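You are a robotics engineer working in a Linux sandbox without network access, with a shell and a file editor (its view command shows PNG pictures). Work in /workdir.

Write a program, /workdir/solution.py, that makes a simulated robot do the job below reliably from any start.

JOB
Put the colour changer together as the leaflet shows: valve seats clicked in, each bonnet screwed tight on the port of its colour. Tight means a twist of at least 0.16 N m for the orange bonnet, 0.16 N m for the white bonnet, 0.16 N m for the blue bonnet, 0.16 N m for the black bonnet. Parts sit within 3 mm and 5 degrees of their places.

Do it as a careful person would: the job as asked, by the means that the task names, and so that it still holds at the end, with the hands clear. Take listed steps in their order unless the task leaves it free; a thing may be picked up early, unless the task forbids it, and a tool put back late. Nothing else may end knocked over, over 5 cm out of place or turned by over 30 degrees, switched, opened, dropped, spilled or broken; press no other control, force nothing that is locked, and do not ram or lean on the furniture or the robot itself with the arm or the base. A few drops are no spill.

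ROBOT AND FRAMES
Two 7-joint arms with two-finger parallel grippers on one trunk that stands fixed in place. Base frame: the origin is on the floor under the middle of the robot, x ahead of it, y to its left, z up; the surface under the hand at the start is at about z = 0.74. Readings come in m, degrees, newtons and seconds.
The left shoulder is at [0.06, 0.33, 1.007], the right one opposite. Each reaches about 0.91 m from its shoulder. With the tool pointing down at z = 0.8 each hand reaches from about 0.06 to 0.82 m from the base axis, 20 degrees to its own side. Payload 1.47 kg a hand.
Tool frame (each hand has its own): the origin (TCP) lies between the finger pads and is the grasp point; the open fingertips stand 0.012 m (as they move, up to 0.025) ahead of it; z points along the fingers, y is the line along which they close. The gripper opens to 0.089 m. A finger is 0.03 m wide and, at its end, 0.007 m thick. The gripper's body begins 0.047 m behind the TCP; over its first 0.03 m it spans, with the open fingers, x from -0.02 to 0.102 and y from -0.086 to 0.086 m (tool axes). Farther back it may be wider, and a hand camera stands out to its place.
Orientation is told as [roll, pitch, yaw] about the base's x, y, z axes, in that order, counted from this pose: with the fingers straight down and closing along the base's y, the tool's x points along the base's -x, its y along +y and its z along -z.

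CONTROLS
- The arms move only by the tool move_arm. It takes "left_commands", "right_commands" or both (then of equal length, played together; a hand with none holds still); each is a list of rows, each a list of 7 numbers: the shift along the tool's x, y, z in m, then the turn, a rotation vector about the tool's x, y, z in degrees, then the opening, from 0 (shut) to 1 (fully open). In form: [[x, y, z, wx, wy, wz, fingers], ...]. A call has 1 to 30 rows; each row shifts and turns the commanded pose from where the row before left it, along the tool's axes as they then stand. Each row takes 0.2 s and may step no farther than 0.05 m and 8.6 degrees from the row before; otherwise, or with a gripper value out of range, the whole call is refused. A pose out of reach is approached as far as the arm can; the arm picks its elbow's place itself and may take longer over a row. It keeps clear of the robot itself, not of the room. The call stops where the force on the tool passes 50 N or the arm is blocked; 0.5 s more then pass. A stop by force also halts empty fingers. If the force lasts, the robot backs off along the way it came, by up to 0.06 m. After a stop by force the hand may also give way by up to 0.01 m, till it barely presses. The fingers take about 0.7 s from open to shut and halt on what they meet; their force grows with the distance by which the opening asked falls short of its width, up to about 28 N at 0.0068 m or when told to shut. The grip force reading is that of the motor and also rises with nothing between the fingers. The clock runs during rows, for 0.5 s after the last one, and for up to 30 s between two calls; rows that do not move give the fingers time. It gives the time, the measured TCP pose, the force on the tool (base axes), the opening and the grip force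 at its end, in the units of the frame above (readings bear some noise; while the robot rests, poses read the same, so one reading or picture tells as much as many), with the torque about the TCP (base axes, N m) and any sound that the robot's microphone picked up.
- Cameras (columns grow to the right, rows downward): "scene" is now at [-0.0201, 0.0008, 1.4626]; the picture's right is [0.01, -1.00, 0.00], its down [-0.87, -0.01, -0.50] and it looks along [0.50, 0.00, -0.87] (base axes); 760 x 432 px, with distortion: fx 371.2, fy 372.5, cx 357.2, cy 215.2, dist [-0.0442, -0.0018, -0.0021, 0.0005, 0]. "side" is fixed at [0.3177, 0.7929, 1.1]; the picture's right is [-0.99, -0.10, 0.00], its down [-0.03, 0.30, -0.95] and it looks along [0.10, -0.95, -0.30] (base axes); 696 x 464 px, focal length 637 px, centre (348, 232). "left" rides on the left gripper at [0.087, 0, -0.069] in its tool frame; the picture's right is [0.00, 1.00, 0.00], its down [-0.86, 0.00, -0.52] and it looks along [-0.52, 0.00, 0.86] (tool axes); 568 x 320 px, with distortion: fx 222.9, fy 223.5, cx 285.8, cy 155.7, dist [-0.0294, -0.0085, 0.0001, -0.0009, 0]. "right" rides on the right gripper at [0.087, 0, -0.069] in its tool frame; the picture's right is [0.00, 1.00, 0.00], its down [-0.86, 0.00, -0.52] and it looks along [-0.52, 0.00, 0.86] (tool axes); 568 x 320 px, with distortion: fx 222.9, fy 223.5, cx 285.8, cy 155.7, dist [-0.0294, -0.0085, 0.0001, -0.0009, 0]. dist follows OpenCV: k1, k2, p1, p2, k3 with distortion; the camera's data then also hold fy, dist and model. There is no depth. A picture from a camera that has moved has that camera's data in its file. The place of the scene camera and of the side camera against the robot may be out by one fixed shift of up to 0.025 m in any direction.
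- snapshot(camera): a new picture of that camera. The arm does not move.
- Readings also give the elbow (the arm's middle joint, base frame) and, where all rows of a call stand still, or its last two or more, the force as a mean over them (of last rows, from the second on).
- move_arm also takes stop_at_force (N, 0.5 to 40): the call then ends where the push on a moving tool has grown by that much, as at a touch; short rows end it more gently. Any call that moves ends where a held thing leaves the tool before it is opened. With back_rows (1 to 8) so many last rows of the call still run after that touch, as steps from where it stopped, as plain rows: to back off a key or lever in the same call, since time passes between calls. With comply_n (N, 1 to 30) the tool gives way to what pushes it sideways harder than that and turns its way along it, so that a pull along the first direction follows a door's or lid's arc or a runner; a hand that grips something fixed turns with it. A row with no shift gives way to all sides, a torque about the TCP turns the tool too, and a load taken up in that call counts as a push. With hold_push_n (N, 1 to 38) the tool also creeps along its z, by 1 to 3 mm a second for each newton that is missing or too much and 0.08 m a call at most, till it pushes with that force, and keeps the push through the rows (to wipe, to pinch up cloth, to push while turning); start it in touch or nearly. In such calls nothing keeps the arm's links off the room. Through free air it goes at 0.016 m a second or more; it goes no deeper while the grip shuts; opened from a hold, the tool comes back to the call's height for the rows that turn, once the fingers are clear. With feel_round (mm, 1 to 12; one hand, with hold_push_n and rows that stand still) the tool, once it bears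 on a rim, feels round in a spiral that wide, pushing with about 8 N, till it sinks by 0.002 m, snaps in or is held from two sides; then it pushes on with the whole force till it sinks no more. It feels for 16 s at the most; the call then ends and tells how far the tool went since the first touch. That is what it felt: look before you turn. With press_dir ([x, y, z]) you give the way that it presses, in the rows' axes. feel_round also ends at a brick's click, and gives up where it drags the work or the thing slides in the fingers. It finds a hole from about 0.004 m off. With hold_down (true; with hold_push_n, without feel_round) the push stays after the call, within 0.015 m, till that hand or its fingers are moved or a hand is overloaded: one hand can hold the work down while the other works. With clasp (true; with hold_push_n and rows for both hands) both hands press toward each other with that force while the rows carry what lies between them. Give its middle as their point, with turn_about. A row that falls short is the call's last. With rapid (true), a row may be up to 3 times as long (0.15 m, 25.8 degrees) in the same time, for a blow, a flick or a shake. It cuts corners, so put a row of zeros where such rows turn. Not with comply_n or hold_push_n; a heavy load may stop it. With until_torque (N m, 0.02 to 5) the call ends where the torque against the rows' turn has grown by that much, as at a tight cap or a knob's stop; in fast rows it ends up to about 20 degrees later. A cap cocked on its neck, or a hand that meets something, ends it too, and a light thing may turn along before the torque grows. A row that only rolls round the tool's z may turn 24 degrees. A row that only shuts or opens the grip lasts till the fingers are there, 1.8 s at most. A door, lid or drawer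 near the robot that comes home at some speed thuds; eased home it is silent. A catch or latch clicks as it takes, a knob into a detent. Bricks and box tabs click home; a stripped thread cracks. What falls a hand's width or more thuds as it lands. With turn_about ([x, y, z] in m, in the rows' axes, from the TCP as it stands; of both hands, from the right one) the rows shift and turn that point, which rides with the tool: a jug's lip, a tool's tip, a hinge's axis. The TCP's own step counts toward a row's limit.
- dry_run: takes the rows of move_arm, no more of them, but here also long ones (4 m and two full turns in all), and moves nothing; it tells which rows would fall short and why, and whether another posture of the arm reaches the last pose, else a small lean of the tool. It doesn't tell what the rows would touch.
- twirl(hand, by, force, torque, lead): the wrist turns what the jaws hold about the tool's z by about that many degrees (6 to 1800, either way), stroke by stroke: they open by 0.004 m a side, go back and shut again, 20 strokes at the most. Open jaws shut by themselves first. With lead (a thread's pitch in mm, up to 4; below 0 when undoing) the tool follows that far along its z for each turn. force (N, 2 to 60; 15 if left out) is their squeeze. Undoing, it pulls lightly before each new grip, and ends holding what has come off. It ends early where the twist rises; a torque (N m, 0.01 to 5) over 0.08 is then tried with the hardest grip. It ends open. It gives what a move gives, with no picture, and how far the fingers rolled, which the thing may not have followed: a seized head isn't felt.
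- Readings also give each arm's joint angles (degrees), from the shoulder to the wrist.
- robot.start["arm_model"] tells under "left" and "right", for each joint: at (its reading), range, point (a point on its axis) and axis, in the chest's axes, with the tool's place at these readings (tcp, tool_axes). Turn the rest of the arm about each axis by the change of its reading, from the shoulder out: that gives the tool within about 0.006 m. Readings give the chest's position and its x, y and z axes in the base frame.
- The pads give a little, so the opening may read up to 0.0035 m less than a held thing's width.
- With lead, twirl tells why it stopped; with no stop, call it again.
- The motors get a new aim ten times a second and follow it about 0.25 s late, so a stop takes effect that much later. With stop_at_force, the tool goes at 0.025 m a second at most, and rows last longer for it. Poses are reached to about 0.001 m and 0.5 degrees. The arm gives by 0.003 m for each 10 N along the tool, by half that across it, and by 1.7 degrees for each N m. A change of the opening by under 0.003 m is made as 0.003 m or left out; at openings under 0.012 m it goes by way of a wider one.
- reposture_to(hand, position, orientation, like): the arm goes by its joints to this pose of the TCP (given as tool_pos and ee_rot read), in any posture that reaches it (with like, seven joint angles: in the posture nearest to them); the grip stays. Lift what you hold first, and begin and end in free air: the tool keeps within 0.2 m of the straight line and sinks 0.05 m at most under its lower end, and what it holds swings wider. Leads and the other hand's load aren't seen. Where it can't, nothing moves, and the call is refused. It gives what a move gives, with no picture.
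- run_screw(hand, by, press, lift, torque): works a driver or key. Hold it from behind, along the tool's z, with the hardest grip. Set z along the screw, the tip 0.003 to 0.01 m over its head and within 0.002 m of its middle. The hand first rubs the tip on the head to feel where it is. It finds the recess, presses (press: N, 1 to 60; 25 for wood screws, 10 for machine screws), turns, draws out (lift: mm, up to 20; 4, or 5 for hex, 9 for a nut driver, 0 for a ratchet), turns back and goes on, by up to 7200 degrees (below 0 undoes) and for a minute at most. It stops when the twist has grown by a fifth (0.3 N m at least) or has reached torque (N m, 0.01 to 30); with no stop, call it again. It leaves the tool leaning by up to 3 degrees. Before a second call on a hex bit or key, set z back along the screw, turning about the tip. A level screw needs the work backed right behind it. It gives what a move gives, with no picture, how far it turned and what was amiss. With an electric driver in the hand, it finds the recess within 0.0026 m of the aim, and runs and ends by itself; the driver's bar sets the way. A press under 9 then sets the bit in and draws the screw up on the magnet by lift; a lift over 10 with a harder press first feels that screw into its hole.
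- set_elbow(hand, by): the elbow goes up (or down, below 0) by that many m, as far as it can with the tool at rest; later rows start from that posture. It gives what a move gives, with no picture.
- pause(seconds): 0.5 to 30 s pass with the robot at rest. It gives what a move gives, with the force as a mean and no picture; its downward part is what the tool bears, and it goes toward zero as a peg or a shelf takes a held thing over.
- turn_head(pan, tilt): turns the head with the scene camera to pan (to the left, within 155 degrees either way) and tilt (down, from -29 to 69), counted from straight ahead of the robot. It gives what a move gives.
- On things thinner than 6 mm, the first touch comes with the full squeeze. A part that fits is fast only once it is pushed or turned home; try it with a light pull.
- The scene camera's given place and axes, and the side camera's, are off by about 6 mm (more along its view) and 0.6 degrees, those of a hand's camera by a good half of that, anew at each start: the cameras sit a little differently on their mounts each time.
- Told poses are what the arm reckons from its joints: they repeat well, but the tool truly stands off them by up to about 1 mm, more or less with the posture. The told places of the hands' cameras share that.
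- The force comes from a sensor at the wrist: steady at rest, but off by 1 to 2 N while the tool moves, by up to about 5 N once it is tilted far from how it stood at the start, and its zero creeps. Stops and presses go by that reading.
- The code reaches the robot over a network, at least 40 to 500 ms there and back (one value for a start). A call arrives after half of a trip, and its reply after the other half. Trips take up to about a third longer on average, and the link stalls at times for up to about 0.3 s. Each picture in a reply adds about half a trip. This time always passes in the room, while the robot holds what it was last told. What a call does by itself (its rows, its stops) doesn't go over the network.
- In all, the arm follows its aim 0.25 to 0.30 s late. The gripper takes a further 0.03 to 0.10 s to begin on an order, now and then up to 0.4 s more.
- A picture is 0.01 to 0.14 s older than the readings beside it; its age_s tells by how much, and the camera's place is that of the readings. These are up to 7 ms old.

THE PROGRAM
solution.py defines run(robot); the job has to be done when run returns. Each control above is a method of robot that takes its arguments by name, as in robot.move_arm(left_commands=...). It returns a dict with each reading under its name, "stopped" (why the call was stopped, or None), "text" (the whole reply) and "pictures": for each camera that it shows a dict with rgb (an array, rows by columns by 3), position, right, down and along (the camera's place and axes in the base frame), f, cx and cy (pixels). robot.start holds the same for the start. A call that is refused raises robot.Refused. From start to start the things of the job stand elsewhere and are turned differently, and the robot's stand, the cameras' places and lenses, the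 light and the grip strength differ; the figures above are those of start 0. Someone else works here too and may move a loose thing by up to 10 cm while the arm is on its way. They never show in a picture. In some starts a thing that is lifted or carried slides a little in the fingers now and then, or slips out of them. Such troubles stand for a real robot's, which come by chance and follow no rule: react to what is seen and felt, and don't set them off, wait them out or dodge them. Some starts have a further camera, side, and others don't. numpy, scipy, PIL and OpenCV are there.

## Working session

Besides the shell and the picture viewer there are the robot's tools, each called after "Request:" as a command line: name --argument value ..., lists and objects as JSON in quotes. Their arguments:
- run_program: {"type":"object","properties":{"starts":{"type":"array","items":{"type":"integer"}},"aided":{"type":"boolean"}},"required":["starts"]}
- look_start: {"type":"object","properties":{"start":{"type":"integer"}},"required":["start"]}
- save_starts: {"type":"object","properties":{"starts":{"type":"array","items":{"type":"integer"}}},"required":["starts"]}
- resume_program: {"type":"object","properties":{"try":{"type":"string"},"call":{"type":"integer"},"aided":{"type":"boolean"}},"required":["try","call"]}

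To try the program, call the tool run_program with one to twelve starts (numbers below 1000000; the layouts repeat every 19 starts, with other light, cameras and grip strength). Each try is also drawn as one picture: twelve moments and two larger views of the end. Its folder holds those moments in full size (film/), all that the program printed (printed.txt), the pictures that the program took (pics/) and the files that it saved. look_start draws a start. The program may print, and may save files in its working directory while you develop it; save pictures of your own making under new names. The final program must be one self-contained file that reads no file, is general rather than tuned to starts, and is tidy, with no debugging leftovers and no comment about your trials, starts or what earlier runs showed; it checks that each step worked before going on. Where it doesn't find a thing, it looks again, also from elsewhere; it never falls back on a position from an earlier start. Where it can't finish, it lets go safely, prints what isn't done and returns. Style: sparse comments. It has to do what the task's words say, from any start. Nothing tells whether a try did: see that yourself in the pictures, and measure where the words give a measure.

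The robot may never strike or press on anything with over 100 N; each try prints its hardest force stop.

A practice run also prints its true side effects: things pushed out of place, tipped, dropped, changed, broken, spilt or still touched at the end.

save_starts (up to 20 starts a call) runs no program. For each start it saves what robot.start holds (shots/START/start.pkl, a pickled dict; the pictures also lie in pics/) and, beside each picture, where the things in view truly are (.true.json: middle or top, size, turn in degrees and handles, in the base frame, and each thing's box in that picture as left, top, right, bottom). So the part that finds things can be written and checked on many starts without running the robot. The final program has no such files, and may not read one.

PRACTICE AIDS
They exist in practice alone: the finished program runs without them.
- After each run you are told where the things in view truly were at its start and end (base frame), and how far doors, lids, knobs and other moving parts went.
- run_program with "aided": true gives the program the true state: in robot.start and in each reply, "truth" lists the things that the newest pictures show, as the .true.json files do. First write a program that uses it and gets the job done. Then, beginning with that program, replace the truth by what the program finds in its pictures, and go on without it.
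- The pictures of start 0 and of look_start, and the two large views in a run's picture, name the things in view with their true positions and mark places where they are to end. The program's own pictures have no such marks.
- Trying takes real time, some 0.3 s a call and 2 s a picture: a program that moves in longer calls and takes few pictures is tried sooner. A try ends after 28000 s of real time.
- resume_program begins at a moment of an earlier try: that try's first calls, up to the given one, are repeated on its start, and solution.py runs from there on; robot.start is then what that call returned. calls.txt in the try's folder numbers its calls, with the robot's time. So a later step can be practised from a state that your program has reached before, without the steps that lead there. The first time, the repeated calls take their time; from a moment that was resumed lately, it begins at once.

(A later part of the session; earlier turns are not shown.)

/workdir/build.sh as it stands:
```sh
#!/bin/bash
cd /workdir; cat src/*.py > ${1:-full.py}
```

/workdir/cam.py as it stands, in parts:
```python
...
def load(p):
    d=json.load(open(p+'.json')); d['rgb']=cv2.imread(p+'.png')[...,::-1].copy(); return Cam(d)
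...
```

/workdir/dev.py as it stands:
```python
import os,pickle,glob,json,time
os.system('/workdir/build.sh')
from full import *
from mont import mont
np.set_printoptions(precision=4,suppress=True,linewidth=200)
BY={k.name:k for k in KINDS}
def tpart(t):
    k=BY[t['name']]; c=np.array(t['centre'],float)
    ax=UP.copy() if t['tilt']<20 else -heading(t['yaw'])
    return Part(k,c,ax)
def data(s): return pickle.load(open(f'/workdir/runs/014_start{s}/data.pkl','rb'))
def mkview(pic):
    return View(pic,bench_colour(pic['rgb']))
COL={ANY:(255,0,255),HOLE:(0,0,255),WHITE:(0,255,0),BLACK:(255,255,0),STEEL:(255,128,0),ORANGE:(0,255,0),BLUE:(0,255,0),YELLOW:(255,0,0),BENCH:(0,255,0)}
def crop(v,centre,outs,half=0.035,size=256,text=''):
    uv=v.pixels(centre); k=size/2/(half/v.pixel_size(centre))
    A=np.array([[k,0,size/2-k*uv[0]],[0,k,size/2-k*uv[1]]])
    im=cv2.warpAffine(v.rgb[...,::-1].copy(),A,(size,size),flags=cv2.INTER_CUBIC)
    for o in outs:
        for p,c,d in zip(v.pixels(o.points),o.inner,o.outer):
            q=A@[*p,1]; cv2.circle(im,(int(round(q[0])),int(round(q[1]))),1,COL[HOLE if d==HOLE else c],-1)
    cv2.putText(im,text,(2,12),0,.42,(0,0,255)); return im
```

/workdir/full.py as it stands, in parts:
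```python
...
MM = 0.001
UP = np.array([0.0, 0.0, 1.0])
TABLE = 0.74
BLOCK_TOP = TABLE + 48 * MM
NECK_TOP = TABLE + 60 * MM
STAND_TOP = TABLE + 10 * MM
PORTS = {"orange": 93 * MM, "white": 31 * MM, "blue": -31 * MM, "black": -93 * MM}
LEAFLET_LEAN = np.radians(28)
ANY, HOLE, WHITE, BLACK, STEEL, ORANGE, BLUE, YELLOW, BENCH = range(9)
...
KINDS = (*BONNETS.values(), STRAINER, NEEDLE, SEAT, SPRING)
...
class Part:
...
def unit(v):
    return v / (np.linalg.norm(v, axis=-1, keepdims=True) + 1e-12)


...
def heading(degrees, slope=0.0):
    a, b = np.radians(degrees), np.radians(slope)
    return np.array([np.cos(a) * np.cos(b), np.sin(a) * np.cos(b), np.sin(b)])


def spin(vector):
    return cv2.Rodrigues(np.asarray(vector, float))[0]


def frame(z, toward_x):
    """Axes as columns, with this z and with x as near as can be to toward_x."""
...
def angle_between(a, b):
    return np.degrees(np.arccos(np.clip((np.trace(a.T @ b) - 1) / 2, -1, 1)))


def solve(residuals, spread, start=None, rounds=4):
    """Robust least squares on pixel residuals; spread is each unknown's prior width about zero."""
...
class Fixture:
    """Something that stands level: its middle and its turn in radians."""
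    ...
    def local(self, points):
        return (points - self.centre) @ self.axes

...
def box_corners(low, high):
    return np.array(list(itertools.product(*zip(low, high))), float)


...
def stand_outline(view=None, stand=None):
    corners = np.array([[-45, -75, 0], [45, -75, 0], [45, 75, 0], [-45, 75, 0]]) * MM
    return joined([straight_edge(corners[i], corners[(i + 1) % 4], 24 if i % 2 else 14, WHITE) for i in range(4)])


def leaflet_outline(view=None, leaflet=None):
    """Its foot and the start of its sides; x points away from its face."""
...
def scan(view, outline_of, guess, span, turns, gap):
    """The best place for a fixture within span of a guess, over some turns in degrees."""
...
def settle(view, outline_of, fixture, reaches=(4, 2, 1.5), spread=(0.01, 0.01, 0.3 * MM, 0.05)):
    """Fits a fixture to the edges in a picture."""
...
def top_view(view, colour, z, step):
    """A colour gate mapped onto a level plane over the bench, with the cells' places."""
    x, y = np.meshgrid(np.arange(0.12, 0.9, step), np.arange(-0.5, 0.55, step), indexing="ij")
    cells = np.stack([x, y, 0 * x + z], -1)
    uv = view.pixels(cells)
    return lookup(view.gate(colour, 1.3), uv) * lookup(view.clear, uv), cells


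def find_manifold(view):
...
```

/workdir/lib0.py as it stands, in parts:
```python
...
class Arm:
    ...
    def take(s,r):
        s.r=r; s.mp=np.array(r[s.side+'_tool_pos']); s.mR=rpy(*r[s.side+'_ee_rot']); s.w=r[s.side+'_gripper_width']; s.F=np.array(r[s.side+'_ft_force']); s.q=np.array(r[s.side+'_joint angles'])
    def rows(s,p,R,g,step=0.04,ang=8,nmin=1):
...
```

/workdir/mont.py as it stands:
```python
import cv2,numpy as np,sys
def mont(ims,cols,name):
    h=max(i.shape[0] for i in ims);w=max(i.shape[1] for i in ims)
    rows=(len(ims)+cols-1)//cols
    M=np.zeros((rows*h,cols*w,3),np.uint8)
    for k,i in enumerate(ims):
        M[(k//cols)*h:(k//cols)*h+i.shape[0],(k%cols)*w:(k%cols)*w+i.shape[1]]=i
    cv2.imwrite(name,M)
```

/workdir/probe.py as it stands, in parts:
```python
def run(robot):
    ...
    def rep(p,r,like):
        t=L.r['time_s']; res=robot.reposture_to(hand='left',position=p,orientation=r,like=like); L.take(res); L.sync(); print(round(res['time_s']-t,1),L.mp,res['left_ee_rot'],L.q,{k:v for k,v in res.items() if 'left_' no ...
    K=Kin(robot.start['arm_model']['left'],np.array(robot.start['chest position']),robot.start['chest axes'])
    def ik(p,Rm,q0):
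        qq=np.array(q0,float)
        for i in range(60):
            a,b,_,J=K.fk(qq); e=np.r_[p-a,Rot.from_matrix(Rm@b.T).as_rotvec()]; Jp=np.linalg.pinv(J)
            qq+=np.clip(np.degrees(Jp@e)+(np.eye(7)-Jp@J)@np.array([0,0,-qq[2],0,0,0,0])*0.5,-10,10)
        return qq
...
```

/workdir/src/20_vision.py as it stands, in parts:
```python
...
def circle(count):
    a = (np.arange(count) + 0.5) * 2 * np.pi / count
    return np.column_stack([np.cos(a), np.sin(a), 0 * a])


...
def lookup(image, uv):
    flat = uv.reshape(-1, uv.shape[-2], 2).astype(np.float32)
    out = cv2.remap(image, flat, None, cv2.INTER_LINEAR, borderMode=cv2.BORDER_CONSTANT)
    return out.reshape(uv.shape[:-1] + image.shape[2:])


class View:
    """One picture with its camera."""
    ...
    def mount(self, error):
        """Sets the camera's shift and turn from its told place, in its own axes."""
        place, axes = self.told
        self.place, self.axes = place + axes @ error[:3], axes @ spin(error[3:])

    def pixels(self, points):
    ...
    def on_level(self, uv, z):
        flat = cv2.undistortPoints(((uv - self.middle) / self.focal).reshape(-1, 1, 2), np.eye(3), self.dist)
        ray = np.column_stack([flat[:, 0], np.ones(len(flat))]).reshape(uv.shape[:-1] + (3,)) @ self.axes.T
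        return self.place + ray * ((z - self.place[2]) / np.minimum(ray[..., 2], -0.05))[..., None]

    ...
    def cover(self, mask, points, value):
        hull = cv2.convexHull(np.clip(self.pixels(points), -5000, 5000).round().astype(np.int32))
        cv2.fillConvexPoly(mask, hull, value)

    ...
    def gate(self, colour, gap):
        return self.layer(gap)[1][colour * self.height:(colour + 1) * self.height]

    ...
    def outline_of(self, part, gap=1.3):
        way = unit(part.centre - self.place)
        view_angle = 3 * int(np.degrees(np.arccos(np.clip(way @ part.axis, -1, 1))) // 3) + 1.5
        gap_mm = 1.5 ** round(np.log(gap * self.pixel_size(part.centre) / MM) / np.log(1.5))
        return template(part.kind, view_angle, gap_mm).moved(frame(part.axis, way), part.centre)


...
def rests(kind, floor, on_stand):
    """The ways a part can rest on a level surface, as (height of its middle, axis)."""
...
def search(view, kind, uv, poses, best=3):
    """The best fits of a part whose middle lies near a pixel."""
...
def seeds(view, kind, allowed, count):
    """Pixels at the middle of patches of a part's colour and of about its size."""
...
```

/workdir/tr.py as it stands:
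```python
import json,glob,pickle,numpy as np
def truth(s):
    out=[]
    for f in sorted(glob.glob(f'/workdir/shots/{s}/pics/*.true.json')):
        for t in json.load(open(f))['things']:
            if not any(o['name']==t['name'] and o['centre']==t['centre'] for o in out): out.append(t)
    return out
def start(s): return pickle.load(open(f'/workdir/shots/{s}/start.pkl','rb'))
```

```bash
cd /workdir; ls runs/013_start0; grep -v fine runs/013_start0/printed.txt | cut -c1-260 | tail -32; sed -n '/^def run/,$p' runs/013_start0/*.py 2>/dev/null | head -60; python3 -c "
from tr import *
m=start(0)['arm_model']; print(m['left']); print(m['right']['range'], m['right']['axis'])"
```

```text
calls.txt
film
film.png
pics
printed.txt
solution.py
turn l t 152.0 p [0.4873 0.0527 0.8555] err [0. 0. 0.] rot [-0.1, -0.1, 0.2] F [-0.4  0.8  0. ] T [-0.02, -0.07, 0.03] w 0.0349 28.2 q [   1   18   34  117  -13   48 -137]  
{'name': 'orange bonnet', 'centre': [0.488, 0.053, 0.818], 'size': [0.035, 0.035, 0.059], 'yaw': 17.0, 'tilt': 0, 'foot_top_z': [0.788, 0.848]}
turn l t 160.9 p [0.4879 0.053  0.8558] err [0. 0. 0.] rot [0.1, 0.0, 145.2] F [-0.3  0.4  0.2] T [-0.02, -0.02, -0.14] w 0.0346 27.9 q [ 19  16  14 117  -5  48   2] stopped in row 2 (left hand): the torque grew by the amount asked; the commanded pose is now t
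{'name': 'orange bonnet', 'centre': [0.488, 0.053, 0.818], 'size': [0.035, 0.035, 0.059], 'yaw': 13.0, 'tilt': 0, 'foot_top_z': [0.788, 0.847]}
142.7 [-0.06, 0.0, 0.15] [-0.1  0.1  0.3] 10.0 [0.788, 0.847] None None
139.7 [-0.08, -0.01, 0.18] [-0.1  0.3  0. ] 7.0 [0.788, 0.847] None None
136.9 [-0.1, -0.06, 0.22] [-0.5  0.4  0.2] 4.0 [0.788, 0.847] None None
133.8 [-0.03, -0.02, 0.24] [-0.1 -0.1 -0.3] 1.0 [0.788, 0.847] None None
131.1 [-0.11, -0.03, 0.29] [-0.3  0.4  0.3] -2.0 [0.788, 0.847] None None
127.7 [-0.04, -0.02, 0.28] [-0.2  0.  -0.1] -5.0 [0.788, 0.847] None None
125.4 [-0.07, -0.02, 0.49] [-0.4  0.  -0.3] -7.0 [0.788, 0.847] None None
122.1 [-0.03, -0.04, 0.41] [-0.3  0.1  0. ] -7.0 [0.788, 0.847] None None
119.3 [-0.03, -0.07, 0.38] [-0.6  0.2 -0.1] -7.0 [0.788, 0.847] None None
116.1 [-0.02, 0.01, 0.33] [-0.1  0.   0. ] -7.0 [0.788, 0.847] None None
112.9 [-0.06, -0.02, 0.27] [-0.3  0.3 -0.1] -7.0 [0.788, 0.847] None None
110.0 [-0.05, -0.06, 0.26] [-0.4  0.3  0.1] -7.0 [0.788, 0.847] None None
106.9 [-0.05, 0.01, 0.25] [0.  0.4 0.6] -7.0 [0.788, 0.847] None None
103.9 [-0.08, 0.01, 0.2] [0.  0.6 0.4] -7.0 [0.788, 0.847] None None
100.7 [-0.04, -0.03, 0.17] [-0.3  0.4  0.2] -7.0 [0.788, 0.847] None None
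98.0 [-0.03, 0.01, 0.3] [0.  0.3 0.1] -7.0 [0.788, 0.847] None None
95.1 [-0.05, -0.01, 0.42] [0.1 0.  0.2] -7.0 [0.788, 0.847] None None
92.1 [-0.05, -0.01, 0.45] [-0.5  1.1  0.1] -7.0 [0.788, 0.847] None None
89.1 [-0.09, -0.01, 0.36] [-0.3  0.4  0.1] -7.0 [0.788, 0.847] None None
86.0 [-0.07, 0.02, 0.37] [-0.3  0.9  0.2] -7.0 [0.788, 0.847] None None
82.9 [-0.05, -0.05, 0.27] [-0.3 -0.1  0.1] -7.0 [0.788, 0.847] None None
79.9 [-0.05, -0.03, 0.26] [-0.1  0.2  0.1] -7.0 [0.788, 0.847] None None
76.8 [-0.05, 0.0, 0.19] [ 0.1  0.2 -0.1] -7.0 [0.788, 0.847] None None
73.7 [-0.06, 0.07, 0.2] [0.  3.1 0.7] -7.0 [0.788, 0.847] None None
def run(robot):
    L=Arm(robot,'left');q=dict(log=False)
    L.go([0.488,0.053,0.855],rpy(0,0,90),g=0.5,**q); fine(L,[0.488,0.053,0.855])
    for k in range(4):
        L.go(R=rpy(0,0,150),g=0.5,**q); L.go(g=0,**q)
        r=robot.move_arm(left_commands=[[0,0,0.00004,0,0,10,0]]*15,until_torque=0.1); L.take(r); L.sync(); L.log('turn'); print(T(robot,'orange'))
        if r['stopped']: break
        L.go(g=0.5,**q)
    for i in range(24):
        r=robot.move_arm(left_commands=[[0,0,0,0,0,3,0]]+[Z]*2); L.take(r); t=T(robot,'orange')
        print(r['left_ee_rot'][2],r['left_wrist_torque'],L.F,t['yaw'],t['foot_top_z'],r.get('heard'),r['stopped'])
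{'at': [40.14, -12.39, -13.38, 117.73, -2.97, 74.37, -152.22], 'range': [[-175.0, 175.0], [-116.0, 118.0], [-175.0, 175.0], [-3.0, 181.0], [-175.0, 175.0], [-95.0, 178.0], [-175.0, 175.0]], 'point': [[0.06, 0.33, 0.0], [0.06, 0.33, 0.0], [0.0119, 0.3705, 0.2862], [0.0579, 0.3477, 0.2971], [0.3698, 0.1874, 0.2793], [0.3698, 0.1874, 0.2793], [0.437, 0.1519, 0.1823]], 'axis': [[0.0, 0.0, -1.0], [0.6446, 0.7645, 0.0], [0.1641, -0.1384, -0.9767], [0.4543, 0.8895, -0.0497], [-0.8514, 0.4499, 0.2696], [0.4673, 0.8841, 0.0002], [0.0001, -0.0003, 1.0]], 'slides': [False, False, False, False, False, False, False], 'tcp': [0.437, 0.1519, 0.0325], 'tool_axes': [[-1.0, 0.0014, 0.0001], [0.0014, 1.0, 0.0003], [-0.0001, 0.0003, -1.0]]}
[[-175.0, 175.0], [-116.0, 118.0], [-175.0, 175.0], [-3.0, 181.0], [-175.0, 175.0], [-95.0, 178.0], [-175.0, 175.0]] [[0.0, 0.0, 1.0], [-0.87, 0.493, 0.0], [-0.2344, -0.4137, 0.8797], [-0.6395, 0.7472, 0.1809], [0.7563, 0.6537, -0.0262], [-0.6539, 0.7566, -0.0002], [0.0013, 0.0008, -1.0]]
```

```bash
cd /workdir; tail -n 30 runs/013_start0/calls.txt | cut -c1-250; python3 -c "
import pickle,numpy as np
np.set_printoptions(precision=1,suppress=True,linewidth=200)
D=pickle.load(open('runs/015_start4/ik.pkl','rb'))[0]
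for tr in D: print(tr[0][2],tr[-1][2])"
```

```text
67 178.4 s move_arm
68 178.7 s snapshot
69 180.2 s move_arm
70 180.4 s snapshot
71 181.9 s move_arm
72 182.1 s snapshot
73 183.6 s move_arm
74 183.9 s snapshot
75 185.3 s move_arm
76 185.6 s snapshot
77 187.1 s move_arm
78 187.4 s snapshot
79 188.9 s move_arm
80 189.2 s snapshot
81 190.7 s move_arm
82 190.9 s snapshot
83 192.4 s move_arm
84 192.7 s snapshot
85 194.2 s move_arm
86 194.4 s snapshot
87 195.9 s move_arm
88 196.2 s snapshot
89 197.7 s move_arm
90 198.1 s snapshot
91 199.6 s move_arm
92 199.9 s snapshot
93 201.4 s move_arm
94 201.6 s snapshot
95 203.1 s move_arm
96 203.4 s snapshot
[  40.8   -3.7   -6.4  124.    -0.6   59.8 -118.3] [ 25.6 -42.9  -5.9 159.   -4.4  63.8 -78.8]
[ 17.6 -16.7  -0.4 137.1  -0.3  59.5 -44.6] [ 18.6  -4.   -7.1 127.7  -0.7  56.4 -89.7]
[ 33.5  10.7   4.8 106.5  -1.   62.9   9.5] [ 23.8 -36.7  -8.9 155.3  -5.7  60.8   4.7]
[  34.7  -19.7   -0.3  139.6   -0.4   60.1 -120.2] [  27.   -11.2  -26.2  139.6   29.6   82.3 -140.8]
[ 30.3  -8.    0.5 128.7   0.   59.2  49.7] [ 10.6  24.2 -12.9  96.4  33.1  96.9  34. ]
[  25.5   -5.8    3.9  126.3    0.3   59.3 -106.8] [  15.7   18.3   -9.3  104.4   30.7   94.6 -147.1]
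[  9.8 -23.9   0.8 143.1   0.3  60.8  18.2] [ 14.3  15.1   3.7 107.8  12.2 100.5  15.9]
[ 31.8  -7.3   0.8 127.8   0.   59.3 -57.7] [  38.6   -2.2  -22.4  145.6  109.8   50.6 -143.7]
[ 16.8 -40.9   0.4 154.5   0.5  66.4  -1.2] [-24.4 -70.2  20.  178.   64.9  62.2 -79.1]
```

```bash
cd /workdir; cat > src/40_arm.py <<'E'


# ---------------------------------------------------------------- the arms

FULL_OPENING = 0.089
DOWN = np.diag([-1.0, 1.0, -1.0])


class Setback(Exception):
    """A step did not go as planned; the work is looked at again."""


def fingertip(width):
    """How far the fingertips stand ahead of the TCP."""
    return np.interp(width, [0, 0.009, 0.027, 0.045, 0.054, 0.071, 0.089],
                     [0.0243, 0.025, 0.025, 0.0236, 0.022, 0.0184, 0.0122])


def finger_boxes(width):
    tip, y = fingertip(width), width / 2
    return [((-0.015, y, tip - 0.009), (0.015, y + 0.007, tip)),
            ((-0.015, y, tip - 0.055), (0.015, y + 0.013, tip - 0.009)),
            ((-0.017, y, tip - 0.080), (0.017, y + 0.030, tip - 0.052))]


@functools.lru_cache(maxsize=None)
def hand_points(width):
    """Points on the surface of the fingers, the gripper, its camera and the wrist, in the tool's frame."""
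    def skin(low, high, pitch):
        grid = np.array(list(itertools.product(*(np.linspace(a, b, int(np.ceil((b - a) / pitch)) + 1)
                                                 for a, b in zip(low, high)))))
        return grid[(np.isclose(grid, low) | np.isclose(grid, high)).any(1)]

    finger = np.concatenate([skin(*box, pitch) for box, pitch in zip(finger_boxes(width), (0.008, 0.014, 0.02))])
    wrist = [circle(12) * 0.05 + UP * z for z in np.arange(-0.3, -0.14, 0.03)]
    return np.concatenate([finger, finger * [1, -1, 1], *wrist,
                           skin((-0.021, -0.066, -0.10), (0.021, 0.066, -0.05), 0.024),
                           skin((-0.038, -0.052, -0.15), (0.038, 0.052, -0.11), 0.03),
                           skin((0.06, -0.024, -0.10), (0.102, 0.024, -0.052), 0.017)])
E
cat > t3.py <<'E'
from dev import *
from tr import start
ims=[]
for s,cam in ((0,'side'),(0,'scene'),(7,'scene'),(1,'scene')):
    S=start(s); v=View(S['pictures'][cam],np.ones(3)); k=2
    im=cv2.resize(v.rgb[...,::-1],None,fx=k,fy=k,interpolation=cv2.INTER_CUBIC)
    for side in ('left','right'):
        R=Rotation.from_euler('xyz',S[side+'_ee_rot'],degrees=True).as_matrix()@DOWN
        for p in v.pixels(hand_points(.089)@R.T+S[side+'_tool_pos']): cv2.circle(im,tuple((p*k).astype(int).tolist()),1,(0,0,255),-1)
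    ims.append(im[:480,300:1250])
mont(ims,2,'v/a.png')
ims=[]
for s,i in ((1,1),(1,13),(1,14),(1,16)):
    d=data(s)[i]; v=mkview(d['pic']); v.mount(pickle.load(open('cal.pkl','rb'))[s,d['cam']]); im=cv2.resize(v.rgb[...,::-1],None,fx=1.5,fy=1.5)
    for b in finger_boxes(d['w']):
        for sg in (1,-1):
            P=(box_corners(*b)*[1,sg,1])@np.array(d['R']).T+d['p']
            cv2.polylines(im,[cv2.convexHull((v.pixels(P)*1.5).astype(np.int32))],True,(0,0,255))
    ims.append(im[200:])
mont(ims,2,'v/b.png')
E
python3 t3.py
```

```text
(no output)
```

View /workdir/v/a.png

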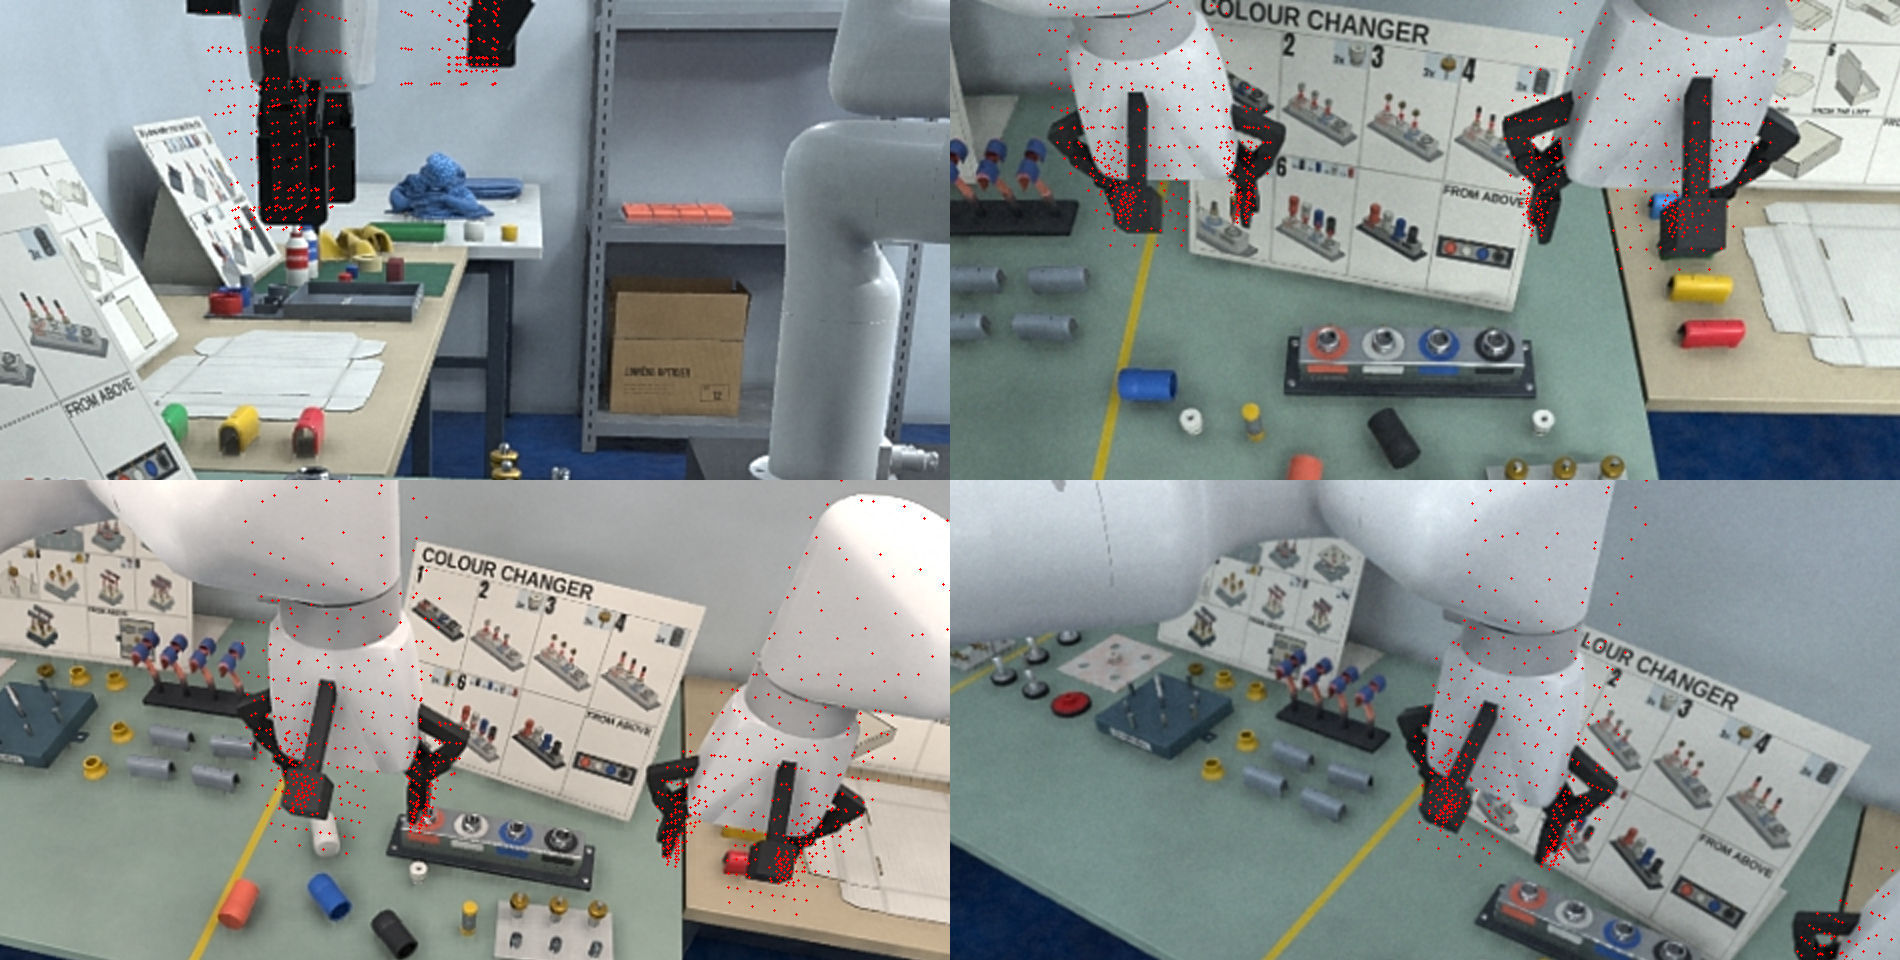

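View /workdir/v/b.png

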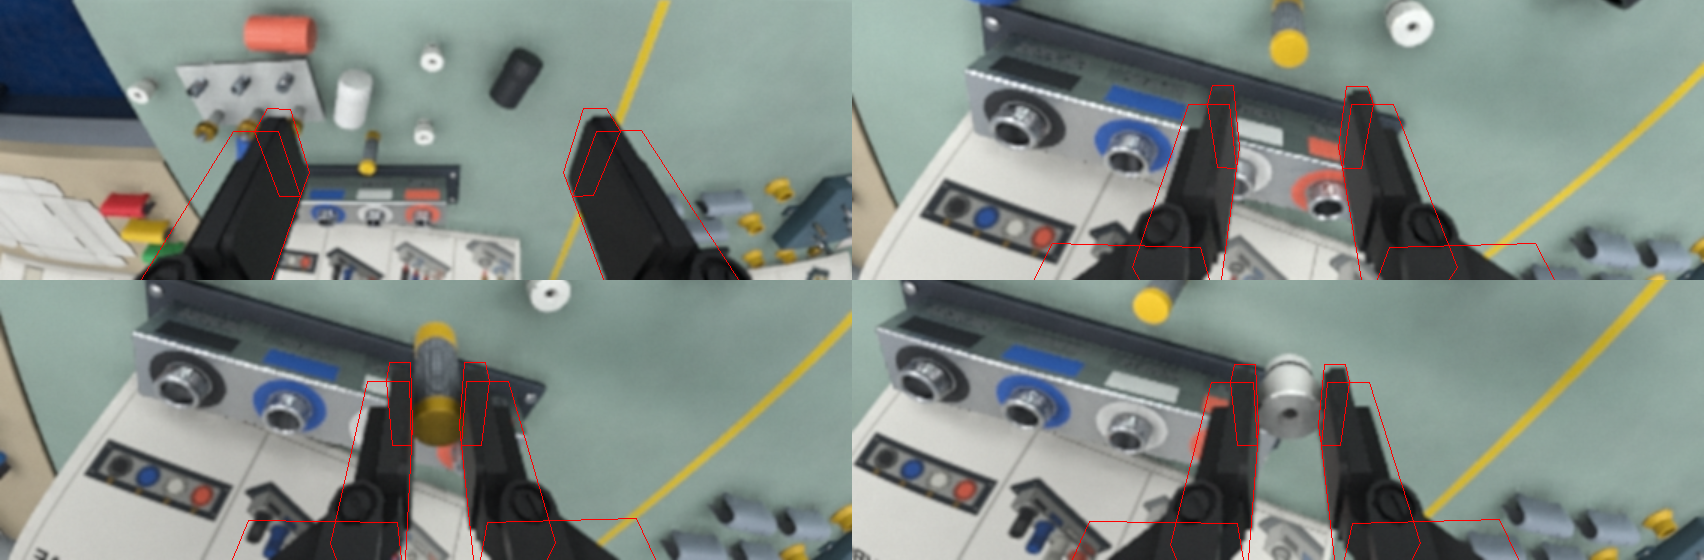

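```bash
cd /workdir; cat > src/40_arm.py <<'E'


# ---------------------------------------------------------------- the arms

FULL_OPENING = 0.089
DOWN = np.diag([-1.0, 1.0, -1.0])


class Setback(Exception):
    """A step did not go as planned; the work has to be looked at again."""


def fingertip(width):
    """How far the fingertips stand ahead of the TCP."""
    return np.interp(width, [0, 0.009, 0.027, 0.045, 0.054, 0.071, 0.089],
                     [0.0243, 0.025, 0.025, 0.0236, 0.022, 0.0184, 0.0122])


def finger_boxes(width):
    tip, y = fingertip(width), width / 2
    return [((-0.015, y, tip - 0.018), (0.015, y + 0.007, tip)),
            ((-0.015, y, tip - 0.052), (0.015, y + 0.013, tip - 0.016)),
            ((-0.019, y, tip - 0.085), (0.019, y + 0.036, tip - 0.055))]


@functools.lru_cache(maxsize=None)
def hand_points(width):
    """Points on the surface of the fingers, the gripper, its camera and the wrist, in the tool's frame."""
    def skin(low, high, pitch):
        grid = np.array(list(itertools.product(*(np.linspace(a, b, int(np.ceil((b - a) / pitch)) + 1)
                                                 for a, b in zip(low, high)))))
        return grid[(np.isclose(grid, low) | np.isclose(grid, high)).any(1)]

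    finger = np.concatenate([skin(*box, pitch) for box, pitch in zip(finger_boxes(width), (0.009, 0.015, 0.02))])
    wrist = [circle(10) * 0.05 + UP * z for z in np.arange(-0.3, -0.15, 0.035)]
    return np.concatenate([finger, finger * [1, -1, 1], *wrist,
                           skin((-0.037, -0.055, -0.15), (0.037, 0.055, -0.078), 0.028),
                           skin((0.066, -0.018, -0.092), (0.102, 0.018, -0.05), 0.021)])


@dataclass
class Pose:
    place: np.ndarray
    axes: np.ndarray

    def shifted(self, shift):
        return Pose(self.place + shift, self.axes)

    def raised(self, height):
        return self.shifted(UP * height)

    def at_least(self, z):
        return self.raised(max(0.0, z - self.place[2]))

    def world(self, points):
        return points @ self.axes.T + self.place

    def split(self):
        """The axes as a lean from straight down (a rotation vector) after a yaw in degrees."""
        lean = np.cross(-UP, self.axes[:, 2])
        lean = unit(lean) * np.arctan2(np.linalg.norm(lean), -self.axes[2, 2])
        upright = spin(-lean) @ self.axes @ DOWN
        return lean, np.degrees(np.arctan2(upright[1, 0], upright[0, 0]))


def pointing_down(yaw, lean=np.zeros(3)):
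    return spin(lean) @ spin(UP * np.radians(yaw)) @ DOWN


def rows_along(start, poses, opening, step=0.04):
    rows = []
    for pose in poses:
        turn = Rotation.from_matrix(start.axes.T @ pose.axes).as_rotvec()
        shift = pose.place - start.place
        count = int(max(1, np.ceil(np.linalg.norm(shift) / step), np.ceil(np.degrees(np.linalg.norm(turn)) / 8.3)))
        for i in range(count):
            axes = start.axes @ spin(turn * i / count)
            rows.append([*(shift @ axes / count), *np.degrees(turn / count), opening / FULL_OPENING])
        start = pose
    return np.array(rows).tolist()


class Arm:
    def __init__(self, robot, side):
        self.robot, self.side = robot, side
        self.outward = 1 if side == "left" else -1
        model, chest = robot.start["arm_model"][side], np.array(robot.start["chest position"])
        axes = np.array(robot.start["chest axes"], float)
        self.zero, self.limits = np.array(model["at"]), np.array(model["range"])
        self.pivots, self.hinges = np.array(model["point"]) @ axes + chest, unit(np.array(model["axis"]) @ axes)
        self.tool = Pose(np.array(model["tcp"]) @ axes + chest,
                         Rotation.from_matrix((np.array(model["tool_axes"]) @ axes).T).as_matrix())
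        self.opening = FULL_OPENING
        self.mount_error = None
        self.held = None
        self.read(robot.start)

    def read(self, reply):
        self.pose = Pose(np.array(reply[self.side + "_tool_pos"], float),
                         Rotation.from_euler("xyz", reply[self.side + "_ee_rot"], degrees=True).as_matrix() @ DOWN)
        self.width = reply[self.side + "_gripper_width"]
        self.joints = np.array(reply[self.side + "_joint angles"], float)
        self.force = np.array(reply[self.side + "_ft_force"], float)
        self.twist = reply[self.side + "_wrist_torque"][2]
        return reply

    def forward(self, joints):
        """The tool's pose, and each joint's point and axis."""
        axes, shift, pivots, hinges = np.eye(3), np.zeros(3), np.empty((7, 3)), np.empty((7, 3))
        for i, angle in enumerate(np.radians(joints - self.zero)):
            pivots[i], hinges[i] = axes @ self.pivots[i] + shift, axes @ self.hinges[i]
            axes = axes @ spin(self.hinges[i] * angle)
            shift = pivots[i] - axes @ self.pivots[i]
        return Pose(axes @ self.tool.place + shift, axes @ self.tool.axes), pivots, hinges

    def distance(self, point):
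        return np.linalg.norm((point - self.pivots[0])[:2])

    def bearing(self, point):
        return np.degrees(np.arctan2(*(point - self.pivots[0])[1::-1]))

    def roll(self, pose):
        """The wrist's roll, from 0 to 360 between its end stops."""
        return (pose.split()[1] - self.bearing(pose.place)) % 360

    def posture(self, pose, margin=12):
        """Joint angles with the elbow up for a pose, or None where it lies too near a limit."""
        sense = self.hinges[0, 2]
        joints = np.array([sense * self.bearing(pose.place), 0, 0, 120, 0, 60, sense * (180 - self.roll(pose))])
        for _ in range(40):
            now, pivots, hinges = self.forward(joints)
            error = np.r_[pose.place - now.place, 0.3 * cv2.Rodrigues(pose.axes @ now.axes.T)[0][:, 0]]
            if np.linalg.norm(error) < 0.2 * MM:
                inside = (joints > self.limits[:, 0] + margin) & (joints < self.limits[:, 1] - margin)
                above_bench = pivots[4, 2] > TABLE + 0.085 and pivots[4, 0] > 0.14
                return joints if inside.all() and joints[3] > 15 + margin and above_bench else None
            J = np.vstack([np.cross(hinges, now.place - pivots).T, 0.3 * hinges.T])
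            J[:, 2] = 0
            change = np.degrees(J.T @ np.linalg.solve(J @ J.T + 1e-5 * np.eye(6), error))
            joints = joints + change / max(1, np.abs(change).max() / 20)
        return None

    def glide(self, start, end):
        """Poses on the straight line between two, rolling the way that the wrist's stops allow."""
        leans, rolls = np.array([start.split()[0], end.split()[0]]), np.array([self.roll(start), self.roll(end)])
        count = int(max(np.linalg.norm(end.place - start.place) / 0.04, abs(rolls[1] - rolls[0]) / 7.5,
                        np.degrees(np.linalg.norm(leans[1] - leans[0])) / 7.5)) + 1
        poses = []
        for t in np.arange(1, count + 1) / count:
            mix = np.array([1 - t, t])
            place = mix @ [start.place, end.place]
            poses.append(Pose(place, pointing_down(mix @ rolls + self.bearing(place), mix @ leans)))
        return poses

    def send(self, rows, **options):
        for i in range(0, len(rows), 30):
            reply = self.read(self.robot.move_arm(**{self.side + "_commands": rows[i:i + 30]}, **options))
            if reply["stopped"]:
                break
        self.check_held(reply)
        return reply

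    def check_held(self, reply):
        if self.held and (self.width < self.held.width - 6 * MM or "left the tool" in (reply["stopped"] or "")):
            name, self.held = self.held.kind.name, None
            raise Setback(f"the {name} slipped out of the {self.side} hand")

    def can_follow(self, poses):
        rows = rows_along(self.pose, poses, self.opening)
        if len(rows) > 30:
            rows = []
            start = self.pose
            for pose in poses[(len(poses) - 1) % (len(poses) // 30 + 1)::len(poses) // 30 + 1]:
                turn = Rotation.from_matrix(start.axes.T @ pose.axes).as_rotvec(degrees=True)
                rows.append([*((pose.place - start.place) @ start.axes), *turn, self.opening / FULL_OPENING])
                start = pose
        return f"{self.side} hand would fall short" not in self.robot.dry_run(
            **{self.side + "_commands": np.array(rows).tolist()})

    def follow(self, poses, step=0.04):
        reply = self.send(rows_along(self.pose, poses, self.opening, step))
        if (reply["stopped"] or np.linalg.norm(self.pose.place - poses[-1].place) > 8 * MM
                or angle_between(self.pose.axes, poses[-1].axes) > 4):
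            raise Setback(f"the {self.side} hand did not get there: {reply['stopped'] or 'out of reach'}")

    def settle_at(self, pose, within=0.4 * MM):
        for _ in range(3):
            if np.linalg.norm(self.pose.place - pose.place) < within and angle_between(self.pose.axes, pose.axes) < 0.5:
                break
            self.follow([pose], 0.02)

    def swing_to(self, pose, joints):
        reply = self.read(self.robot.reposture_to(
            hand=self.side, position=pose.place.tolist(), like=joints.tolist(),
            orientation=Rotation.from_matrix(pose.axes @ DOWN).as_euler("xyz", degrees=True).tolist()))
        self.check_held(reply)

    def lower(self, depth, force):
        """Goes straight down till it touches or has gone that far, and tells whether it touched."""
        rows = rows_along(self.pose, [self.pose.raised(-depth)], self.opening, 0.005)
        return bool(self.send(rows, stop_at_force=force)["stopped"])

    def lift(self, height, step=0.03):
        self.send(rows_along(self.pose, [self.pose.raised(height)], self.opening, step))

    def still(self, count):
        return [[0, 0, 0, 0, 0, 0, self.opening / FULL_OPENING]] * count

    def press(self, force, rows=10, **options):
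        return self.send(self.still(rows), hold_push_n=force, press_dir=(-self.pose.axes[2]).tolist(), **options)

    def set_fingers(self, opening):
        self.opening, self.held = min(opening, FULL_OPENING), None
        self.send(self.still(1))
E
cat > src/50_world.py <<'E'


# ---------------------------------------------------------------- what is where

MANIFOLD_BOXES = (((-0.041, -0.146, -0.048), (0.041, 0.146, -0.039)), ((-0.025, -0.125, -0.048), (0.025, 0.125, 0)),
                  ((0, -0.1, -0.048), (0.04, 0.1, -0.018)))
STAND_BOX = (-0.045, -0.075, -0.01), (0.045, 0.075, 0)
STAND_POSTS = np.array([[x, y, 0] for x in (-0.024, 0.024) for y in (-0.05, 0, 0.05)])
GOOD_MATCH = 0.3


def box_distance(points, low, high):
    out = np.maximum(np.subtract(low, points), points - high)
    return np.linalg.norm(np.maximum(out, 0), axis=1) + np.minimum(out.max(1), 0)


def cylinder_distance(points, centre, axis, radius, half):
    offset = points - centre
    along = offset @ axis
    out, beyond = np.sqrt(np.maximum((offset ** 2).sum(1) - along ** 2, 0)) - radius, np.abs(along) - half
    return np.hypot(np.maximum(out, 0), np.maximum(beyond, 0)) + np.minimum(np.maximum(out, beyond), 0)


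def part_points(part, grow=0.0):
    rims = [circle(12) * (r * MM + grow) + UP * (z * MM + np.sign(z) * grow)
            for low, high, r, _, _ in part.kind.tubes for z in (low, high)]
    return np.concatenate(rims) @ frame(part.axis, heading(0)).T + part.centre


class World:
    def __init__(self):
        self.manifold = self.leaflet = self.stand = None
        self.loose = []
        self.fitted = {port: [] for port in PORTS}
        self.bench_edge = self.bare_cells = None

    def home(self, kind, port):
        return Part(kind, self.manifold.port(port) * [1, 1, 0] + UP * (TABLE + kind.home * MM), UP)

    def fitted_parts(self):
        return [self.home(kind, port) for port, kinds in self.fitted.items() for kind in kinds]

    def missing(self, kind):
        return kind.count - sum(kind in kinds for kinds in self.fitted.values())

    def leaflet_distance(self, points):
        x, y, z = self.leaflet.local(points).T
        return np.max([z * np.sin(LEAFLET_LEAN) - x * np.cos(LEAFLET_LEAN), np.abs(y) - 0.21, z - 0.265, x - 0.2], 0)

    def room(self, points, skip=None):
        """Each point's distance from everything on the bench but one part."""
        room = self.leaflet_distance(points) - 8 * MM
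        robot_side = np.maximum(points[:, 0] - 0.18, points[:, 2] - TABLE - 0.06)
        room = np.minimum(room, robot_side + 0.02 * (points[:, 0] > 0.18))
        low = points[:, 2] < TABLE + 0.14
        p = points[low]
        if not len(p):
            return room
        near = [box_distance(self.manifold.local(p), *box) for box in MANIFOLD_BOXES]
        cylinders = [(self.manifold.port(port), UP, 13.5 * MM, NECK_TOP - BLOCK_TOP) for port in PORTS]
        cylinders += [(q.centre, q.axis, q.kind.radius + MM, q.kind.half) for q in self.loose + self.fitted_parts()
                      if q is not skip]
        if self.stand:
            near.append(box_distance(self.stand.local(p), *STAND_BOX))
            cylinders += [(post, UP, 5 * MM, 24 * MM) for post in self.stand.world(STAND_POSTS)]
        first, last = p.min(0) - 0.08, p.max(0) + 0.08
        near += [cylinder_distance(p, *c) for c in cylinders if (c[0] > first).all() and (c[0] < last).all()]
        room[low] = np.minimum(room[low], np.min(near, 0))
        return room

    def floors(self, point):
        """The heights of the level surfaces that may carry a part seen at a point."""
        floors = [TABLE]
        if self.stand and (np.abs(self.stand.local(point)[:2]) < [0.05, 0.08]).all():
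            floors = [STAND_TOP] + floors * int((np.abs(self.stand.local(point)[:2]) > [0.03, 0.06]).any())
        return floors

    def on_bench(self, points):
        normals = unit(np.roll(self.bench_edge, -1, 0) - self.bench_edge) @ [[0, 1], [-1, 0]]
        return ((points[..., None, :2] - self.bench_edge) * normals).sum(-1).min(-1)

    def paint_manifold(self, view, mask):
        for box in MANIFOLD_BOXES:
            view.cover(mask, self.manifold.world(box_corners(*box)), 1)
        for port in PORTS:
            view.cover(mask, self.manifold.port(port) + 13.5 * MM * circle(12) + UP * 12 * MM, 1)
        for part in self.fitted_parts():
            view.cover(mask, part_points(part, 1.5 * MM), 1)

    def work_area(self, view):
        """The pixels in which a loose part may show."""
        rows, columns = np.mgrid[:view.height:4, :view.width:4]
        ground = view.on_level(np.stack([columns, rows], -1) + 1.5, TABLE + 0.015).reshape(-1, 3)
        beside = self.manifold.local(ground)
        inside = ((self.on_bench(ground) > -0.015) & (self.leaflet_distance(ground) > 0)
                  & (np.abs(beside[:, 1]) < 0.48) & (beside[:, 0] < 0.12))
        area = cv2.resize(inside.reshape(rows.shape).astype(np.float32), None, fx=4, fy=4,
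                          interpolation=cv2.INTER_NEAREST)
        return area[:view.height, :view.width] * view.clear

    def detect(self, view, kinds=KINDS, least=GOOD_MATCH):
        """The loose parts that a picture shows."""
        taken = np.zeros_like(view.clear)
        self.paint_manifold(view, taken)
        allowed = self.work_area(view) * (1 - taken)
        candidates = []
        for kind in kinds:
            for uv in seeds(view, kind, allowed, 2 * self.missing(kind) + 3 * (self.missing(kind) > 0)):
                floors = self.floors(view.on_level(uv, TABLE + 0.02))
                poses = [pose for floor in floors for pose in rests(kind, floor, floor == STAND_TOP)]
                candidates += search(view, kind, uv, poses)[:1]
        found = []
        for part in sorted(candidates, key=lambda p: -p.score - 6 * p.kind.half):
            body = np.zeros_like(taken)
            view.cover(body, part_points(part), 1)
            if (part.score > least and (body * taken).sum() < 0.45 * body.sum()
                    and sum(p.kind is part.kind for p in found) < self.missing(part.kind)):
                taken = np.maximum(taken, body)
                found.append(part)
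        return found

    def update(self, view):
        """Takes over what a close picture shows, and drops what it should show but doesn't."""
        if self.stand:
            stand = settle(view, stand_outline, self.stand, (6, 3, 2))
            if stand.score > GOOD_MATCH and lookup(view.clear, view.pixels(stand.world(STAND_POSTS))).sum() > 3:
                self.stand = stand
        found = [p for p in self.detect(view) if np.linalg.norm(p.centre - view.place) < 0.36]
        kept = []
        for old in self.loose:
            replaced = any(np.linalg.norm(old.centre - p.centre) < 0.02 for p in found)
            plain = (np.linalg.norm(old.centre - view.place) < 0.27
                     and lookup(view.clear, view.pixels(part_points(old, 4 * MM))).min() > 0.5)
            gone = plain and lookup(view.gate(BENCH, 1.3), view.pixels(part_points(old, -3 * MM))).mean() > 0.7
            if not replaced and not gone:
                kept.append(old)
        self.loose = found + kept
        return found

    def find_leaflet(self, view):
        guess = Fixture(self.manifold.world([0.1, 0, TABLE - BLOCK_TOP]), self.manifold.yaw)
        view.clear, clear = view.clear.copy(), view.clear
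        hidden = np.zeros_like(clear)
        self.paint_manifold(view, hidden)
        view.clear *= 1 - hidden
        leaflet = settle(view, leaflet_outline, scan(view, leaflet_outline, guess, 0.14, np.arange(-30, 31, 2), 2.6))
        view.clear = clear
        self.leaflet = leaflet

    def find_stand(self, view):
        step = 4 * MM
        pale, cells = top_view(view, WHITE, STAND_TOP, step)
        flat = cells.reshape(-1, 3)
        usable = ((self.on_bench(flat) > 0) & (self.leaflet_distance(flat) > 0.01)
                  & (box_distance(self.manifold.local(flat) * [1, 1, 0], (-0.04, -0.14, -1), (0.1, 0.14, 1)) > 0))
        patch = cv2.blur(pale * usable.reshape(pale.shape), (19, 19))
        guess = Fixture(cells[np.unravel_index(patch.argmax(), patch.shape)], 0.0)
        stand = settle(view, stand_outline, scan(view, stand_outline, guess, 0.06, np.arange(-90, 90, 4), 2.6))
        self.stand = stand if stand.score > 0.2 else None

    def find_bench(self, view):
        step = 4 * MM
        bench, cells = top_view(view, BENCH, TABLE, step)
        bench = cv2.morphologyEx((cv2.blur(bench, (3, 3)) > 0.5).astype(np.uint8), cv2.MORPH_OPEN, np.ones((3, 3)))
        count, labels, stats, _ = cv2.connectedComponentsWithStats(cv2.dilate(bench, np.ones((7, 7))))
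        bench *= labels == 1 + stats[1:, cv2.CC_STAT_AREA].argmax()
        hull = cv2.convexHull(cells[bench > 0][:, :2].astype(np.float32))
        self.bench_edge = cv2.approxPolyDP(hull, 3 * MM, True)[:, 0].astype(float)
        return bench, cells

    def take_survey(self, view):
        """Everything on the bench, from a picture of the whole of it."""
        if self.leaflet is None:
            self.find_leaflet(view)
        bench, cells = self.find_bench(view)
        self.find_stand(view)
        self.loose = self.detect(view, least=0.22)
        known = np.zeros_like(view.clear)
        for part in self.loose:
            view.cover(known, part_points(part, 8 * MM), 1)
        bare = ((bench > 0) | (lookup(known, view.pixels(cells)) > 0.5)).astype(np.uint8)
        bare = cv2.morphologyEx(bare, cv2.MORPH_CLOSE, np.ones((6, 6)))
        space = cv2.distanceTransform(np.pad(bare, 1), cv2.DIST_L2, 5)[1:-1, 1:-1] * 4 * MM
        self.bare_cells = cells[::3, ::3][space[::3, ::3] > 0.035]
E
cat > t4.py <<'E'
from dev import *
from tr import start,truth
import sys
ims=[]
def show(v,W,k=2):
    im=cv2.resize(v.rgb[...,::-1],None,fx=k,fy=k,interpolation=cv2.INTER_CUBIC)
    def dots(P,c):
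        for p in v.pixels(P): cv2.circle(im,tuple(((p+.5)*k).astype(int).tolist()),1,c,-1)
    for p in W.loose:
        dots(v.outline_of(p).points,(255,0,255)); cv2.putText(im,p.kind.name.split()[-1][:3]+f'{p.score:.2f}'[1:],tuple((v.pixels(p.centre)*k+[10,-10]).astype(int).tolist()),0,.4,(0,0,255))
    dots(W.leaflet.world(leaflet_outline().points),(0,0,255))
    if W.stand: dots(W.stand.world(stand_outline().points),(0,0,255)); dots(W.stand.world(STAND_POSTS),(0,255,0))
    for b in MANIFOLD_BOXES: dots(W.manifold.world(box_corners(*b)),(0,255,255))
    dots(W.bare_cells,(0,90,0))
    c=v.pixels(np.array([.44,.03,.74]))*k; x,y=int(max(0,c[0]-330)),int(max(0,c[1]-240))
    return im[y:y+420,x:x+620]
for s in map(int,sys.argv[1:]):
    S=start(s); v=mkview(S['pictures']['scene']); T=truth(s); t0=time.time()
    W=World(); m=find_manifold(v); m=settle(v,ring_outline,m,(2,1.5),(.02,.02,.02,.05))
    tm=np.array([min((.488,.538,.588,.638),key=lambda a:abs(a-m.centre[0])),min((-.04,.01,.06,.11),key=lambda a:abs(a-m.centre[1])),BLOCK_TOP])
    v.place=v.place+tm-m.centre; W.manifold=Fixture(tm,0.); W.take_survey(v)
    errs=[];miss=[]
    for t in T:
        if t['name'] in BY:
            d=[np.linalg.norm(p.centre-t['centre']) for p in W.loose if p.kind.name==t['name']]
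            if d and min(d)<.03: errs.append(round(min(d)*1000))
            else: miss.append(t['name'])
    print(s,(tm-m.centre).round(3),'leaf',round(W.leaflet.score,2),'stand',W.stand and round(W.stand.score,2),errs,miss,round(time.time()-t0,1))
    ims.append(show(v,W))
mont(ims[:9],3,'v/a.png')
if ims[9:]: mont(ims[9:],3,'v/b.png')
E
python3 t4.py 0 1 2 3 4 5 6 7 8
```

```text
0 [ 0.01   0.006 -0.002] leaf 0.67 stand 0.38 [18, 18, 18, 10, 1, 1, 3, 2, 2, 2, 3, 2] ['valve spring', 'valve spring'] 5.5
1 [ 0.01  -0.005 -0.009] leaf 0.53 stand 0.58 [22, 23, 1, 6, 1, 3, 1, 1, 3, 1] ['valve spring', 'piston needle', 'valve spring', 'valve spring'] 4.2
2 [-0.007  0.019  0.005] leaf 0.73 stand 0.55 [21, 22] ['valve spring', 'valve spring', 'piston needle', 'valve spring', 'paint strainer', 'valve seat', 'valve seat', 'valve seat', 'orange bonnet', 'white bonnet', 'blue bonnet', 'black bonnet'] 4.0
3 [-0.012 -0.022  0.   ] leaf 0.64 stand 0.53 [23, 1, 1, 2, 8, 2, 1, 1, 1] ['piston needle', 'valve spring', 'piston needle', 'valve spring', 'valve spring'] 4.0
4 [-0.027 -0.014 -0.   ] leaf 0.66 stand 0.36 [23, 23, 6, 1, 1, 2, 1, 1] ['piston needle', 'valve spring', 'valve spring', 'valve spring', 'paint strainer', 'valve seat'] 3.4
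5 [ 0.002 -0.017  0.003] leaf 0.62 stand 0.54 [23, 24, 3, 3, 2, 3, 1, 2, 1, 2] ['valve spring', 'piston needle', 'valve spring', 'valve spring'] 4.4
6 [-0.003  0.017 -0.003] leaf 0.69 stand 0.34 [1, 0, 0, 0, 1, 1, 1, 1] ['piston needle', 'valve spring', 'piston needle', 'valve spring', 'piston needle', 'valve spring'] 4.4
7 [-0.008 -0.005  0.002] leaf 0.44 stand 0.27 [23, 23, 24, 1, 1, 7, 0, 1, 14, 2, 1] ['valve spring', 'valve spring', 'valve spring'] 3.3
8 [ 0.002  0.    -0.01 ] leaf 0.69 stand 0.54 [21, 22, 22, 4, 3, 4, 4, 2, 5, 2, 6] ['valve spring', 'valve spring', 'valve spring'] 4.2
```

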